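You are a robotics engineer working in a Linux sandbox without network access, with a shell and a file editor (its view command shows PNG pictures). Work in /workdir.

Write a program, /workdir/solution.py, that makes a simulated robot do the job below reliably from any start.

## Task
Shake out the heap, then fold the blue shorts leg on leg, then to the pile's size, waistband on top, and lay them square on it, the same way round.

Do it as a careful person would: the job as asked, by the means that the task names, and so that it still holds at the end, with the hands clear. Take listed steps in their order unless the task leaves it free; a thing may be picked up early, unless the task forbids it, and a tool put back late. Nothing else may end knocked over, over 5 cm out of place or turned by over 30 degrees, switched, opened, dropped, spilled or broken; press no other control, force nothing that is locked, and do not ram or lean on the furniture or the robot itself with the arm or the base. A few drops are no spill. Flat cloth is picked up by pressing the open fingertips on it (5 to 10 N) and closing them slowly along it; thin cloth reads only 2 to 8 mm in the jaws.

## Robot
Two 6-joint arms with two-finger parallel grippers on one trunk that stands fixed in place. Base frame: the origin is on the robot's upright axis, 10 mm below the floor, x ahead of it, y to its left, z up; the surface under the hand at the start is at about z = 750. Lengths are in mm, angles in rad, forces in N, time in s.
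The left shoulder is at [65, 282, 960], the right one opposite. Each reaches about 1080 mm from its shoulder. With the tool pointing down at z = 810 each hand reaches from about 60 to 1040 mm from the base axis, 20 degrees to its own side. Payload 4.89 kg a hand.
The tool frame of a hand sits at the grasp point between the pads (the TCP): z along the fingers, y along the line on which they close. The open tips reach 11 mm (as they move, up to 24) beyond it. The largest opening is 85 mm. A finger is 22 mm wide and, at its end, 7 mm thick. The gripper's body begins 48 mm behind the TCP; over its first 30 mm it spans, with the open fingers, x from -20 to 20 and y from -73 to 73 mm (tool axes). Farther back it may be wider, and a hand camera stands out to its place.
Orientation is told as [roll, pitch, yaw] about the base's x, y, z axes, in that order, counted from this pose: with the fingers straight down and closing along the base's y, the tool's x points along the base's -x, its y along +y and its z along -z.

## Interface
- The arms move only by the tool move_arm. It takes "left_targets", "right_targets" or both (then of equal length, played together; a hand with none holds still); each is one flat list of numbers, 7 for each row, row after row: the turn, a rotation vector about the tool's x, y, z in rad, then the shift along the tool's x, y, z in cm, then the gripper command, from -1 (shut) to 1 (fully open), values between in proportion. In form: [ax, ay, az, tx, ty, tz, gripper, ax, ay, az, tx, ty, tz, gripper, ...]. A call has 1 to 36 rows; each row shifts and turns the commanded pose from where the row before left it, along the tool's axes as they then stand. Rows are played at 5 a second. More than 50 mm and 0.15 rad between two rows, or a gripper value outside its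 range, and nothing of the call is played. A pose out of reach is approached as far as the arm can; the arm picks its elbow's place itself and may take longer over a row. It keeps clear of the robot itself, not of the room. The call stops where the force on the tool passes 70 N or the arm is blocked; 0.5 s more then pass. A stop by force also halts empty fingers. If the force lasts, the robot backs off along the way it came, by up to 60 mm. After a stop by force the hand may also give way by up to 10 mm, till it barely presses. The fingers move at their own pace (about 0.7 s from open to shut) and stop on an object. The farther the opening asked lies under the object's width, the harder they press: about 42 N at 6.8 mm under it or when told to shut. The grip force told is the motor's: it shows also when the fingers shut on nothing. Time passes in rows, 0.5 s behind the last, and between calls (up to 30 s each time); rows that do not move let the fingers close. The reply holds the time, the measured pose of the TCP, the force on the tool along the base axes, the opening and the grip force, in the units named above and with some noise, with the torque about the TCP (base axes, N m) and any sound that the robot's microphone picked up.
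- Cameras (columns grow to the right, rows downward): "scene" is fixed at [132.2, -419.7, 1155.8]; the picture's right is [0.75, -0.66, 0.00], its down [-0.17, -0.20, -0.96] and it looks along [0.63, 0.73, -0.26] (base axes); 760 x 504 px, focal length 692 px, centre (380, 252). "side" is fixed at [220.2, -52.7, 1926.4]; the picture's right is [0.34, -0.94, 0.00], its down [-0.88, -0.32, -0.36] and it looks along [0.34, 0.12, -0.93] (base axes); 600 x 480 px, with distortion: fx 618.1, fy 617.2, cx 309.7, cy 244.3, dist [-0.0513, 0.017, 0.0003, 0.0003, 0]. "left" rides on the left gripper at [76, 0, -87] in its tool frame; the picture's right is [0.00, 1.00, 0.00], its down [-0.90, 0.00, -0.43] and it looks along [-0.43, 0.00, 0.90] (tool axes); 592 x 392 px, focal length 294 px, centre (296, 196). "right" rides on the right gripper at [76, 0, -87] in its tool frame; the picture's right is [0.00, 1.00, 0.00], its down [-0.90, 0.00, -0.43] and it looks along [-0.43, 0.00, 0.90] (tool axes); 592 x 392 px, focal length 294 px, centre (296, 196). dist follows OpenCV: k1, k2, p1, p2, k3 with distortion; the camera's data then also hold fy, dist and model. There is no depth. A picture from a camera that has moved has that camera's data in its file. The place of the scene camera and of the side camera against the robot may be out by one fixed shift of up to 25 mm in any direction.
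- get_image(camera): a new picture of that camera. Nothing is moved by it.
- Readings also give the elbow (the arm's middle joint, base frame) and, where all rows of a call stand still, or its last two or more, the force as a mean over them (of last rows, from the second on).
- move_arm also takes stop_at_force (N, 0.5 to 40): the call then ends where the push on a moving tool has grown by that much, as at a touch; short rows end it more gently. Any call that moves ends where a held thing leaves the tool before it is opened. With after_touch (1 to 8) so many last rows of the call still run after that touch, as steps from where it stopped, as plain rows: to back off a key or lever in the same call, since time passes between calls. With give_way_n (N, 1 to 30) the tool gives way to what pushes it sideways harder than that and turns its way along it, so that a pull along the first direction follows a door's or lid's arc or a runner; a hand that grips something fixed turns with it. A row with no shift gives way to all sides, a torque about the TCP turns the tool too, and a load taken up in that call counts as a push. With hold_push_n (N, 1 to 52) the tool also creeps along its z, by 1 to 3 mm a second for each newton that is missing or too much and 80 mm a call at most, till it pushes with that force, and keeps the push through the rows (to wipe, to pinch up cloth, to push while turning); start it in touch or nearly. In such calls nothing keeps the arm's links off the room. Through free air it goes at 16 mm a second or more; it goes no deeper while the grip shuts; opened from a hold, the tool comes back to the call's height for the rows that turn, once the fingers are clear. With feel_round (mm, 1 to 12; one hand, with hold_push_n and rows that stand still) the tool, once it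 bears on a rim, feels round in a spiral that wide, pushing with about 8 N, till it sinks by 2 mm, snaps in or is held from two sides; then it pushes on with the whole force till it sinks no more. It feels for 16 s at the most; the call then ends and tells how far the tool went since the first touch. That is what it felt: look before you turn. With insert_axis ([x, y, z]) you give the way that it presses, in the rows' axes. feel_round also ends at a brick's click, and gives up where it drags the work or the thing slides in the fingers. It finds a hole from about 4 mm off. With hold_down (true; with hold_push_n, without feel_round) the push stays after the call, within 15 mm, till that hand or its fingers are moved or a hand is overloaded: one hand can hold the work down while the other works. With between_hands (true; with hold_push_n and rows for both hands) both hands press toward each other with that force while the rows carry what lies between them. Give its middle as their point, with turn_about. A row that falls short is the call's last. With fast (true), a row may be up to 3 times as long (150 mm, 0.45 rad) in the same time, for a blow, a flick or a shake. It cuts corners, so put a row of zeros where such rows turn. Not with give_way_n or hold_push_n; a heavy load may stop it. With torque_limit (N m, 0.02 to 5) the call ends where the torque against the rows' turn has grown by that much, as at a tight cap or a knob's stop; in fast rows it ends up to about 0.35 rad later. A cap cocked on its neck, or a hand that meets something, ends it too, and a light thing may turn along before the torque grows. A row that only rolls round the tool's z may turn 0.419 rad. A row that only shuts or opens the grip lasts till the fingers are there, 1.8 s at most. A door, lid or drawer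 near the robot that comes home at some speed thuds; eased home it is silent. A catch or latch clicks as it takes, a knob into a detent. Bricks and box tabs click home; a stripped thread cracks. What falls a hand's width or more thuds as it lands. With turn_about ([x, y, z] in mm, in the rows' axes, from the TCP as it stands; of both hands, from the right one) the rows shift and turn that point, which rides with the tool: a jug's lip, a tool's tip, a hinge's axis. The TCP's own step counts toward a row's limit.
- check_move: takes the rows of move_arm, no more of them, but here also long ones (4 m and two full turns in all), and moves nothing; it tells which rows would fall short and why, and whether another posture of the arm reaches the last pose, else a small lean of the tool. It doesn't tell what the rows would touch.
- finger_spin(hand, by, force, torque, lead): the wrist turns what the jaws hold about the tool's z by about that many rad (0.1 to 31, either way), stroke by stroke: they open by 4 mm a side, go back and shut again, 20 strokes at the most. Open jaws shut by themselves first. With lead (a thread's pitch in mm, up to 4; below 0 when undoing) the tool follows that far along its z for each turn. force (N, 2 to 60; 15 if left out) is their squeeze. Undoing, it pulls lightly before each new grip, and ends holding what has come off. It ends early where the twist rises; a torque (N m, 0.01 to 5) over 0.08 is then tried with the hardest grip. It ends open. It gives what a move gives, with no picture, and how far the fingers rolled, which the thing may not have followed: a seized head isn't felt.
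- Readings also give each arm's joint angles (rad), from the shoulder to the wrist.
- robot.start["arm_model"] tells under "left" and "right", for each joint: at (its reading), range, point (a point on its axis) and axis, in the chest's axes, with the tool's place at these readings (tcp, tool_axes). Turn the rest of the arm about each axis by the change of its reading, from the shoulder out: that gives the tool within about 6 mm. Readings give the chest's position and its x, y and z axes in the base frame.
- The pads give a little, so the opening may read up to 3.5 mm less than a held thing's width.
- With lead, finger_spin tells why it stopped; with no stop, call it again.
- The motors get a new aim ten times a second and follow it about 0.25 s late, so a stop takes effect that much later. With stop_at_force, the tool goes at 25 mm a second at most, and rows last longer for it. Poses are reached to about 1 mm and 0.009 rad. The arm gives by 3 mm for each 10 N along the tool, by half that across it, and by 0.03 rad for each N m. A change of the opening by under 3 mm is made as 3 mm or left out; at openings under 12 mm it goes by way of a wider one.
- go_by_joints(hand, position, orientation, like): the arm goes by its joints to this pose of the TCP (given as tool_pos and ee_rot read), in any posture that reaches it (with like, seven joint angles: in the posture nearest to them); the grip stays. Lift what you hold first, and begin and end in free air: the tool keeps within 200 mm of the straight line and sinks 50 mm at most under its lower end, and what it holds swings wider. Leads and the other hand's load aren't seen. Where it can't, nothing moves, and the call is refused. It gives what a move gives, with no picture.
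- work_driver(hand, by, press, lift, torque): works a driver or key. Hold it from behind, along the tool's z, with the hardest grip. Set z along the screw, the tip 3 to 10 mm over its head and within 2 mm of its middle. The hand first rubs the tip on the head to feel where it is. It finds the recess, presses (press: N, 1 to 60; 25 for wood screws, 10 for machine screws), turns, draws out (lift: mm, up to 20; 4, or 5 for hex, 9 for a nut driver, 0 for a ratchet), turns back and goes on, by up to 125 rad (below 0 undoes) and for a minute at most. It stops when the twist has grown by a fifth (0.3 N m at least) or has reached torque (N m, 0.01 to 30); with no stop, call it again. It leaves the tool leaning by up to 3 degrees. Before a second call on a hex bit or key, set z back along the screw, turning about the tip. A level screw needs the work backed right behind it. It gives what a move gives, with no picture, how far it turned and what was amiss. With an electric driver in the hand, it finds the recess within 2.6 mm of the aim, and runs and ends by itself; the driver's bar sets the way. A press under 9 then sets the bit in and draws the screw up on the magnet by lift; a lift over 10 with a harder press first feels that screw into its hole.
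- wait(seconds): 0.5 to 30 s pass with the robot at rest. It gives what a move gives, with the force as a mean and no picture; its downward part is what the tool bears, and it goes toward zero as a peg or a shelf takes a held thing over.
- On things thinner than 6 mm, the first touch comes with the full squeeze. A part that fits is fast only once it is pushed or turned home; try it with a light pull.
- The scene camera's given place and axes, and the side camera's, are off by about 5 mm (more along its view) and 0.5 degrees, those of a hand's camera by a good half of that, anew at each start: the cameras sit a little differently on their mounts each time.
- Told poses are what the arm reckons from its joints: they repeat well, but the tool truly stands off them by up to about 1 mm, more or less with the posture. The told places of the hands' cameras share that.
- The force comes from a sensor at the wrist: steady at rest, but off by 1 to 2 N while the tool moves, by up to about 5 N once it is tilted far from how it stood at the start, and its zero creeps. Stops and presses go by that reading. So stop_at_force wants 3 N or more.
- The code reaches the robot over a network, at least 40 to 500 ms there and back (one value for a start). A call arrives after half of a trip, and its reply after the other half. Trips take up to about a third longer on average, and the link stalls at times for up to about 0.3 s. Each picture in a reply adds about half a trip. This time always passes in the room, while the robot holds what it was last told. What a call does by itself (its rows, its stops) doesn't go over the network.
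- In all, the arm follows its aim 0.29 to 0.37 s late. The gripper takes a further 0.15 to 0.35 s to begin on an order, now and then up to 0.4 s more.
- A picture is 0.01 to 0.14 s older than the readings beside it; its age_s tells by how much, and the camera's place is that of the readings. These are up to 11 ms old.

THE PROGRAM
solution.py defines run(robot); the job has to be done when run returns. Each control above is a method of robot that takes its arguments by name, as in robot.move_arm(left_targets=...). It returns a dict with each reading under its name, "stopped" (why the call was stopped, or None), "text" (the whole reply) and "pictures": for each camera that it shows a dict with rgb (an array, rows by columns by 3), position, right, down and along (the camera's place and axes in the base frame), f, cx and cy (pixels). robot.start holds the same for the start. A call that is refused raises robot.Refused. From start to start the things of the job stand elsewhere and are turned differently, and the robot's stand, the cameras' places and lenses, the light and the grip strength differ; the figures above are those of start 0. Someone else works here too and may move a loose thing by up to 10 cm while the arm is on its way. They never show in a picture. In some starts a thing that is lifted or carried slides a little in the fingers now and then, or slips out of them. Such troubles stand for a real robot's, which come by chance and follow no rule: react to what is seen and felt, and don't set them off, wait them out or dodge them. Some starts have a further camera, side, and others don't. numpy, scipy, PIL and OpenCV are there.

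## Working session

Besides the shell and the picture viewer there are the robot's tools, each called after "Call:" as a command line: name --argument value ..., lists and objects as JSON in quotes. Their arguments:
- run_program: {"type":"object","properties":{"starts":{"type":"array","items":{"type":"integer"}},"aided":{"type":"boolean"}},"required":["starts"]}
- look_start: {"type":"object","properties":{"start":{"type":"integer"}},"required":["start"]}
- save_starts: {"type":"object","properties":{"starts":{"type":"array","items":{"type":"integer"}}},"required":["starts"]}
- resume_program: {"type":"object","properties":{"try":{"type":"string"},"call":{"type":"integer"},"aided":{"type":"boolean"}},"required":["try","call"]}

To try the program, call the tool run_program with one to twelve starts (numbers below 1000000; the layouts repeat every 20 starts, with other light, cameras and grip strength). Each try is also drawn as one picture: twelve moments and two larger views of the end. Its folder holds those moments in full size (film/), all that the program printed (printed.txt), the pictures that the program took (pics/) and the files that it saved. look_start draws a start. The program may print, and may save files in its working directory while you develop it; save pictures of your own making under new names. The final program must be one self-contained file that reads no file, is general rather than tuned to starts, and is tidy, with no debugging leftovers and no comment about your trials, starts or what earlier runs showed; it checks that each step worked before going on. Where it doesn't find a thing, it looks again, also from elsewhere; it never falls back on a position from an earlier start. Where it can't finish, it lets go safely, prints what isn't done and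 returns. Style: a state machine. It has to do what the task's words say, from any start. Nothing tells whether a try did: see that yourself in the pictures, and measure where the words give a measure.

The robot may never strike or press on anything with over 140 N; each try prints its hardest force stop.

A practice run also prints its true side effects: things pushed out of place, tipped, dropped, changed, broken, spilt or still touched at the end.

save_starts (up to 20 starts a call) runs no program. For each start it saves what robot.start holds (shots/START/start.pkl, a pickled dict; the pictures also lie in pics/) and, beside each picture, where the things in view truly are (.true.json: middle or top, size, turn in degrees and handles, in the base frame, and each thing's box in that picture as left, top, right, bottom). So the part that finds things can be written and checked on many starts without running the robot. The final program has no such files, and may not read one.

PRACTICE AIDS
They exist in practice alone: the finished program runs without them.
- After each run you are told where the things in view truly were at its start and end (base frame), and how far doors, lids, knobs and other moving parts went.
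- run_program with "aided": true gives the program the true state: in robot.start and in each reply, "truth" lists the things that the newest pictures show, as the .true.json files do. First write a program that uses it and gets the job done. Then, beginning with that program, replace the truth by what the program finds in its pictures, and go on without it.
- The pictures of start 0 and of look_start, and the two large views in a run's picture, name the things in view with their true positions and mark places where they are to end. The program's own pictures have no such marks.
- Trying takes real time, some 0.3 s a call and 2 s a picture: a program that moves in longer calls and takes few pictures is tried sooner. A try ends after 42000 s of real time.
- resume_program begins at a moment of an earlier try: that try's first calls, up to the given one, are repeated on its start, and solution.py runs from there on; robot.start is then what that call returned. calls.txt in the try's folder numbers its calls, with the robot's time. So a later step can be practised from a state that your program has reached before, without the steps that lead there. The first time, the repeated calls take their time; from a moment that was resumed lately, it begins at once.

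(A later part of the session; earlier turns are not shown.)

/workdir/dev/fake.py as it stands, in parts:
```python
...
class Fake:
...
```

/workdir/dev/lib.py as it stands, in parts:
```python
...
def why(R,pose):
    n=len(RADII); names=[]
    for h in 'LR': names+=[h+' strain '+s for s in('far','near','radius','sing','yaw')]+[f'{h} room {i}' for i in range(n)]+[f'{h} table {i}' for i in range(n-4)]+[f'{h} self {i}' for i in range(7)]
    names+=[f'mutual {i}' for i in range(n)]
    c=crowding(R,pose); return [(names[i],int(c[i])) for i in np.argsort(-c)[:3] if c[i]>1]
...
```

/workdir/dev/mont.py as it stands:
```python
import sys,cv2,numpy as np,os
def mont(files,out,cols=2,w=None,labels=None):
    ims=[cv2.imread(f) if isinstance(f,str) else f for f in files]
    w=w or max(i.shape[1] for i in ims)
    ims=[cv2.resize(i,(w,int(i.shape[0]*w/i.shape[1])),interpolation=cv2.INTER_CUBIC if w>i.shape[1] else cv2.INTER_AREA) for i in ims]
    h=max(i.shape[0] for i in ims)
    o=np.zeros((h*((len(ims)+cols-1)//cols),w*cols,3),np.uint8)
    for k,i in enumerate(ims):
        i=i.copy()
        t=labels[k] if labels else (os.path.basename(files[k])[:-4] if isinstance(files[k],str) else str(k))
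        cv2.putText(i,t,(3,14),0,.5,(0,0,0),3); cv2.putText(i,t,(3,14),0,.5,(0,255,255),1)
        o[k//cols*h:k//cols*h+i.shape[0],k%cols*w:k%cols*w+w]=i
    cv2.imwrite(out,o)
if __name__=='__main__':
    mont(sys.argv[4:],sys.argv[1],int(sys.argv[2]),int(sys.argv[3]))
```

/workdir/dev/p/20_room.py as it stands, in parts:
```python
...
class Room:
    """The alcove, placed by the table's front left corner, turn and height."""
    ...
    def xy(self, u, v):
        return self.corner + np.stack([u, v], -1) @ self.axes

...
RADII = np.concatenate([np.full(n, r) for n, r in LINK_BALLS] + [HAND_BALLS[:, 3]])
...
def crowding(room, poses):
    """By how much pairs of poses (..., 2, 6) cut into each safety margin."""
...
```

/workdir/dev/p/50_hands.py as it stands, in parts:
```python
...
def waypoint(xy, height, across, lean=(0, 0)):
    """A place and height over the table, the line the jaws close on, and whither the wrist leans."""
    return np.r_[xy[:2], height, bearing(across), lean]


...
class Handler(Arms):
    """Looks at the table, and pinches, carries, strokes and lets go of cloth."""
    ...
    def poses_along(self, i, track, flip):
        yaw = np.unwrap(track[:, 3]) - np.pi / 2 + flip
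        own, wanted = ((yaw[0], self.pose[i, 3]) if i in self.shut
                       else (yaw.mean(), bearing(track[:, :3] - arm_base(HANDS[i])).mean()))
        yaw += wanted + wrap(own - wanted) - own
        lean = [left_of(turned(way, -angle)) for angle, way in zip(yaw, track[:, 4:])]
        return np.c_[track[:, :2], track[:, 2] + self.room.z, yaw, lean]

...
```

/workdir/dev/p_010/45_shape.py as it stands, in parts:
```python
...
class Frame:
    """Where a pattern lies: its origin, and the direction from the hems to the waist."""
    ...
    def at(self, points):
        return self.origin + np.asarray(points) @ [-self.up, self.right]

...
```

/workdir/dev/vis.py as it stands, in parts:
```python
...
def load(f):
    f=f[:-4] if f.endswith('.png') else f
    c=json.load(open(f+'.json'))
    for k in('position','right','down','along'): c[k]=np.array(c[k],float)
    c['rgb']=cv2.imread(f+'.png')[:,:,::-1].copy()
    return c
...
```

```bash
cd /workdir/dev; cat > /tmp/q.py <<'E'
import sys; sys.path.insert(0,'/workdir/dev')
from lib import *
import fake
L=pickle.load(open('layouts.pkl','rb'))
print(len(RADII))
for k in (10,15,17,19):
    r,p=L[k]; A=Handler(fake.Fake(0)); R=A.room=Room(*r); pile=Frame(*p)
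    for name,on,s,h,fl in (('p745',Frame(*R.xy(550,745),R.yaw),270,14,0),('p540',Frame(*R.xy(550,540),R.yaw),270,14,0),('top',pile,-30,330,0),('mid',pile,120,200,0),('end',pile,205,58,.6),('end0',pile,205,58,0.2)):
        best=[]
        for flips in itertools.product((0,np.pi),repeat=2):
            for a in np.arange(-.4,1.11,.1):
              for b in np.arange(-.2,.9,.1):
                P=np.array([A.poses_along(i,np.array([waypoint(on.at((s,w)),h,on.up,-fl*on.up+c*on.right)]),flips[i])[0] for i,(w,c) in enumerate(((45,a),(248,b)))])
                best.append((crowding(R,P).max(),a,b,flips,P))
        ok=[x for x in best if x[0]<13]
        m=min(best,key=lambda x:x[0])
        print(k,name,{''.join('01'[f>0] for f in fp):(round(min(x[1] for x in ok if x[3]==fp),1).item(),round(max(x[1] for x in ok if x[3]==fp),1).item()) for fp in set(x[3] for x in ok)} if ok else (m[:3],why(R,m[4])))
E
python3 /tmp/q.py
```

```text
32
10 p745 ((np.float64(28.16752756515757), np.float64(-0.4), np.float64(-0.2)), [('R room 16', 28)])
10 p540 {'11': (-0.4, 0.6), '10': (-0.4, 0.5), '01': (-0.4, 0.6), '00': (-0.4, 0.5)}
10 top {'11': (0.4, 0.8), '10': (0.4, 0.6), '01': (0.4, 0.8), '00': (0.4, 0.6)}
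10 mid {'11': (0.3, 0.8), '10': (0.3, 0.6), '01': (0.3, 0.8), '00': (0.3, 0.6)}
10 end ((np.float64(53.5864036834581), np.float64(0.8999999999999998), np.float64(0.7)), [('L self 2', 53), ('mutual 23', 45), ('mutual 22', 43)])
10 end0 {'11': (-0.1, -0.1), '10': (-0.1, -0.1)}
15 p745 ((np.float64(13.742914108048808), np.float64(-0.4), np.float64(-0.2)), [('R room 16', 13)])
15 p540 {'11': (-0.4, 0.6), '10': (-0.4, 0.5), '01': (-0.4, 0.7), '00': (-0.4, 0.5)}
15 top {'11': (0.5, 0.8), '10': (0.5, 0.6), '01': (0.5, 0.8), '00': (0.5, 0.6)}
15 mid {'11': (0.4, 0.8), '10': (0.4, 0.6), '01': (0.4, 0.8), '00': (0.4, 0.6)}
15 end ((np.float64(45.4616317333058), np.float64(1.0999999999999996), np.float64(0.8)), [('mutual 22', 45), ('L self 0', 41), ('L self 1', 40)])
15 end0 ((np.float64(50.99709290325228), np.float64(-0.20000000000000007), np.float64(-0.2)), [('L strain near', 50), ('mutual 1', 41), ('mutual 2', 35)])
17 p745 ((np.float64(25.211628896841603), np.float64(-0.4), np.float64(-0.2)), [('R room 16', 25)])
17 p540 {'11': (-0.4, 0.6), '10': (-0.4, 0.5), '01': (-0.4, 0.6), '00': (-0.4, 0.5)}
17 top {'11': (0.5, 0.8), '10': (0.5, 0.6), '01': (0.5, 0.8), '00': (0.5, 0.6)}
17 mid {'11': (0.5, 0.8), '10': (0.5, 0.6), '01': (0.5, 0.8), '00': (0.5, 0.6)}
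17 end ((np.float64(17.091856500649584), np.float64(0.8999999999999998), np.float64(0.8)), [('mutual 22', 17), ('L self 1', 15), ('mutual 23', 6)])
17 end0 {'11': (0.3, 0.8), '10': (0.3, 0.6), '01': (0.3, 0.8), '00': (0.3, 0.6)}
19 p745 ((np.float64(30.65910958537802), np.float64(-0.4), np.float64(-0.2)), [('R room 16', 30)])
19 p540 {'11': (-0.4, 0.6), '10': (-0.4, 0.5), '01': (-0.4, 0.6), '00': (-0.4, 0.5)}
19 top {'11': (0.5, 0.8), '10': (0.5, 0.6), '01': (0.5, 0.8), '00': (0.5, 0.6)}
19 mid {'11': (0.3, 0.8), '10': (0.3, 0.6), '01': (0.3, 0.8), '00': (0.3, 0.6)}
19 end ((np.float64(33.815998639382684), np.float64(0.8999999999999998), np.float64(0.6000000000000001)), [('L strain near', 33), ('mutual 22', 31), ('mutual 23', 27)])
19 end0 ((np.float64(15.51557401932476), np.float64(-0.20000000000000007), np.float64(0.0)), [('L strain near', 15), ('mutual 26', 13)])
```

```bash
cd /workdir/dev; cat > /tmp/q.py <<'E'
import sys; sys.path.insert(0,'/workdir/dev')
from lib import *
import fake
L=pickle.load(open('layouts.pkl','rb'))
for k in range(20):
    r,p=L[k]; A=Handler(fake.Fake(0)); R=A.room=Room(*r); pile=Frame(*p); out=''
    for s,h in ((205,58),(250,58),(250,150)):
      for a in (0.2,.4):
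        ok=[]
        for fl in np.arange(-.6,.91,.1):
            P=np.array([A.poses_along(i,np.array([waypoint(pile.at((s,w)),h,pile.up,-f*pile.up+c*pile.right)]),np.pi)[0] for i,(w,c,f) in enumerate(((45,a,fl),(248,.3,fl)))])
            if crowding(R,P).max()<13: ok.append(fl)
        out+=' %4.1f..%4.1f'%(min(ok),max(ok)) if ok else ' '+str(why(R,np.array([A.poses_along(i,np.array([waypoint(pile.at((s,w)),h,pile.up,c*pile.right)]),np.pi)[0] for i,(w,c) in enumerate(((45,a),(248,.3)))]))[0])
      out+=' |'
    print(k,pile.at((205,45)).round(),out)
print(pickle.load(open('../shots/0/start.pkl','rb'))['arm_model']['left'])
E
python3 /tmp/q.py; tail -12 ../runs/010_start59/log.txt | grep '^#' | cut -c1-150
```

```text
0 [341. 497.]  -0.5..-0.0 -0.6..-0.0 | -0.6..-0.2 -0.6..-0.2 | -0.6.. 0.1 -0.6.. 0.1 |
1 [461. 314.]  ('L room 16', 46) -0.6.. 0.4 | ('L room 16', 47) -0.6.. 0.3 | ('L room 16', 47) -0.6.. 0.3 |
2 [310. 491.]  -0.6..-0.1 -0.6..-0.1 | -0.6..-0.3 -0.6..-0.3 | -0.6..-0.1 -0.6..-0.0 |
3 [411. 432.]  -0.2.. 0.3 -0.6.. 0.3 | -0.4.. 0.1 -0.6.. 0.2 | -0.4.. 0.3 -0.6.. 0.4 |
4 [418. 496.]  -0.1.. 0.2 -0.6.. 0.2 | -0.2..-0.0 -0.6..-0.0 | -0.2.. 0.3 -0.6.. 0.2 |
5 [351. 525.]  -0.4..-0.0 -0.6..-0.0 | -0.5..-0.1 -0.6..-0.2 | -0.5.. 0.1 -0.6..-0.0 |
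6 [407. 518.]  -0.1.. 0.2 -0.6.. 0.1 | -0.3..-0.0 -0.6..-0.1 | -0.3.. 0.2 -0.6.. 0.1 |
7 [498. 389.]  ('L room 16', 35) -0.6.. 0.4 | ('L room 16', 37) -0.6.. 0.3 | ('L room 16', 37) -0.6.. 0.4 |
8 [386. 454.]  ('L room 16', 25) -0.6.. 0.1 | ('L room 16', 20) -0.6..-0.1 |  0.2.. 0.2 -0.6.. 0.1 |
9 [472. 385.]  ('L room 16', 20) -0.6.. 0.5 |  0.3.. 0.3 -0.6.. 0.3 |  0.3.. 0.4 -0.6.. 0.4 |
10 [365. 519.]  -0.1..-0.0 -0.6..-0.0 | -0.3..-0.1 -0.6..-0.2 | -0.3.. 0.1 -0.6..-0.0 |
11 [335. 474.]  -0.1..-0.0 -0.6..-0.0 | -0.2..-0.2 -0.6..-0.1 | -0.2.. 0.1 -0.6.. 0.1 |
12 [353. 508.]  -0.3.. 0.1 -0.5.. 0.1 | -0.4..-0.1 -0.6..-0.0 | -0.4.. 0.2 -0.6.. 0.2 |
13 [395. 450.]  -0.0.. 0.1 -0.6.. 0.1 | -0.2..-0.0 -0.6..-0.1 | -0.2.. 0.2 -0.6.. 0.1 |
14 [363. 547.]  -0.5.. 0.1 -0.6..-0.0 | -0.6..-0.1 -0.6..-0.2 | -0.6.. 0.1 -0.6.. 0.1 |
15 [321. 482.]  ('L strain near', 36) -0.3..-0.1 | ('L strain near', 79) -0.4..-0.3 | -0.1..-0.0 -0.4..-0.1 |
16 [384. 469.]  -0.3.. 0.1 -0.6.. 0.1 | -0.5..-0.0 -0.6..-0.0 | -0.5.. 0.2 -0.6.. 0.2 |
17 [431. 502.]  ('L room 16', 28) -0.2.. 0.2 |  0.1.. 0.1 -0.4..-0.0 |  0.1.. 0.3 -0.4.. 0.2 |
18 [397. 433.]  -0.1.. 0.2 -0.6.. 0.2 | -0.3..-0.0 -0.6..-0.0 | -0.3.. 0.2 -0.6.. 0.2 |
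19 [354. 515.]  -0.2..-0.0 -0.5..-0.0 | -0.4..-0.1 -0.6..-0.1 | -0.4.. 0.1 -0.6.. 0.1 |
{'at': [-0.03491, 0.2974, 0.0, 1.56382, 1.8607, 1.56975, -0.03752], 'range': [[-2.96706, 2.96706], [-1.65806, 1.95477], [0.0, 0.0], [0.03491, 2.86234], [-1.15192, 4.76475], [-2.96706, 2.96706], [-3.05433, 3.05433]], 'point': [[60.0, 420.0, 0.0], [64.8, 282.1, 0.0], [64.8, 282.1, 0.0], [184.7, 417.4, 406.3], [560.1, 430.5, 294.1], [564.5, 303.6, 294.1], [664.4, 306.9, 194.0]], 'axis': [[0.0, 0.0, -1.0], [-0.0349, 0.9994, 0.0], [0.0, 0.0, 0.0], [-0.0349, 0.9994, 0.0], [0.0349, -0.9994, 0.0], [0.9994, 0.0349, -0.0005], [0.0005, 0.0011, 1.0]], 'slides': [False, False, False, False, False, False, False], 'tcp': [664.4, 306.8, 52.0], 'tool_axes': [[-1.0, 0.0025, 0.0005], [0.0025, 1.0, -0.0011], [-0.0005, -0.0011, -1.0]]}
#201 t580.9 w5345 n29   | l [572, 548, 1083] F[-1.1, -2.5, -2.1] o7.3 | r [591, 388, 1078] F[0.3, 2.5, -2.9] o8.1
#203 t585.6 w5438 n17   | l [314, 517, 825] F[-1.9, -3.1, 9.1] o7.3 | r [328, 350, 820] F[1.4, 3.6, 5.2] o8.1
#204 t588.4 w5491 n1   | l [314, 516, 826] F[-1.9, -1.1, -0.2] o45.2 | r [328, 351, 821] F[0.3, 1.0, -0.5] o44.7
#205 t590.4 w5579 n6   | l [287, 511, 900] F[-1.0, -0.9, -1.8] o45.2 | r [299, 345, 889] F[0.8, 1.5, -1.0] o44.7 right hand out of reach, approached a
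#206 t593.5 w5599 n11 {'fast': True}  | l [423, 170, 1376] F[-1.4, -0.2, -0.9] o85.3 | r [425, -169, 1378] F[0.2, 1.3, -0.2] o84.8
```

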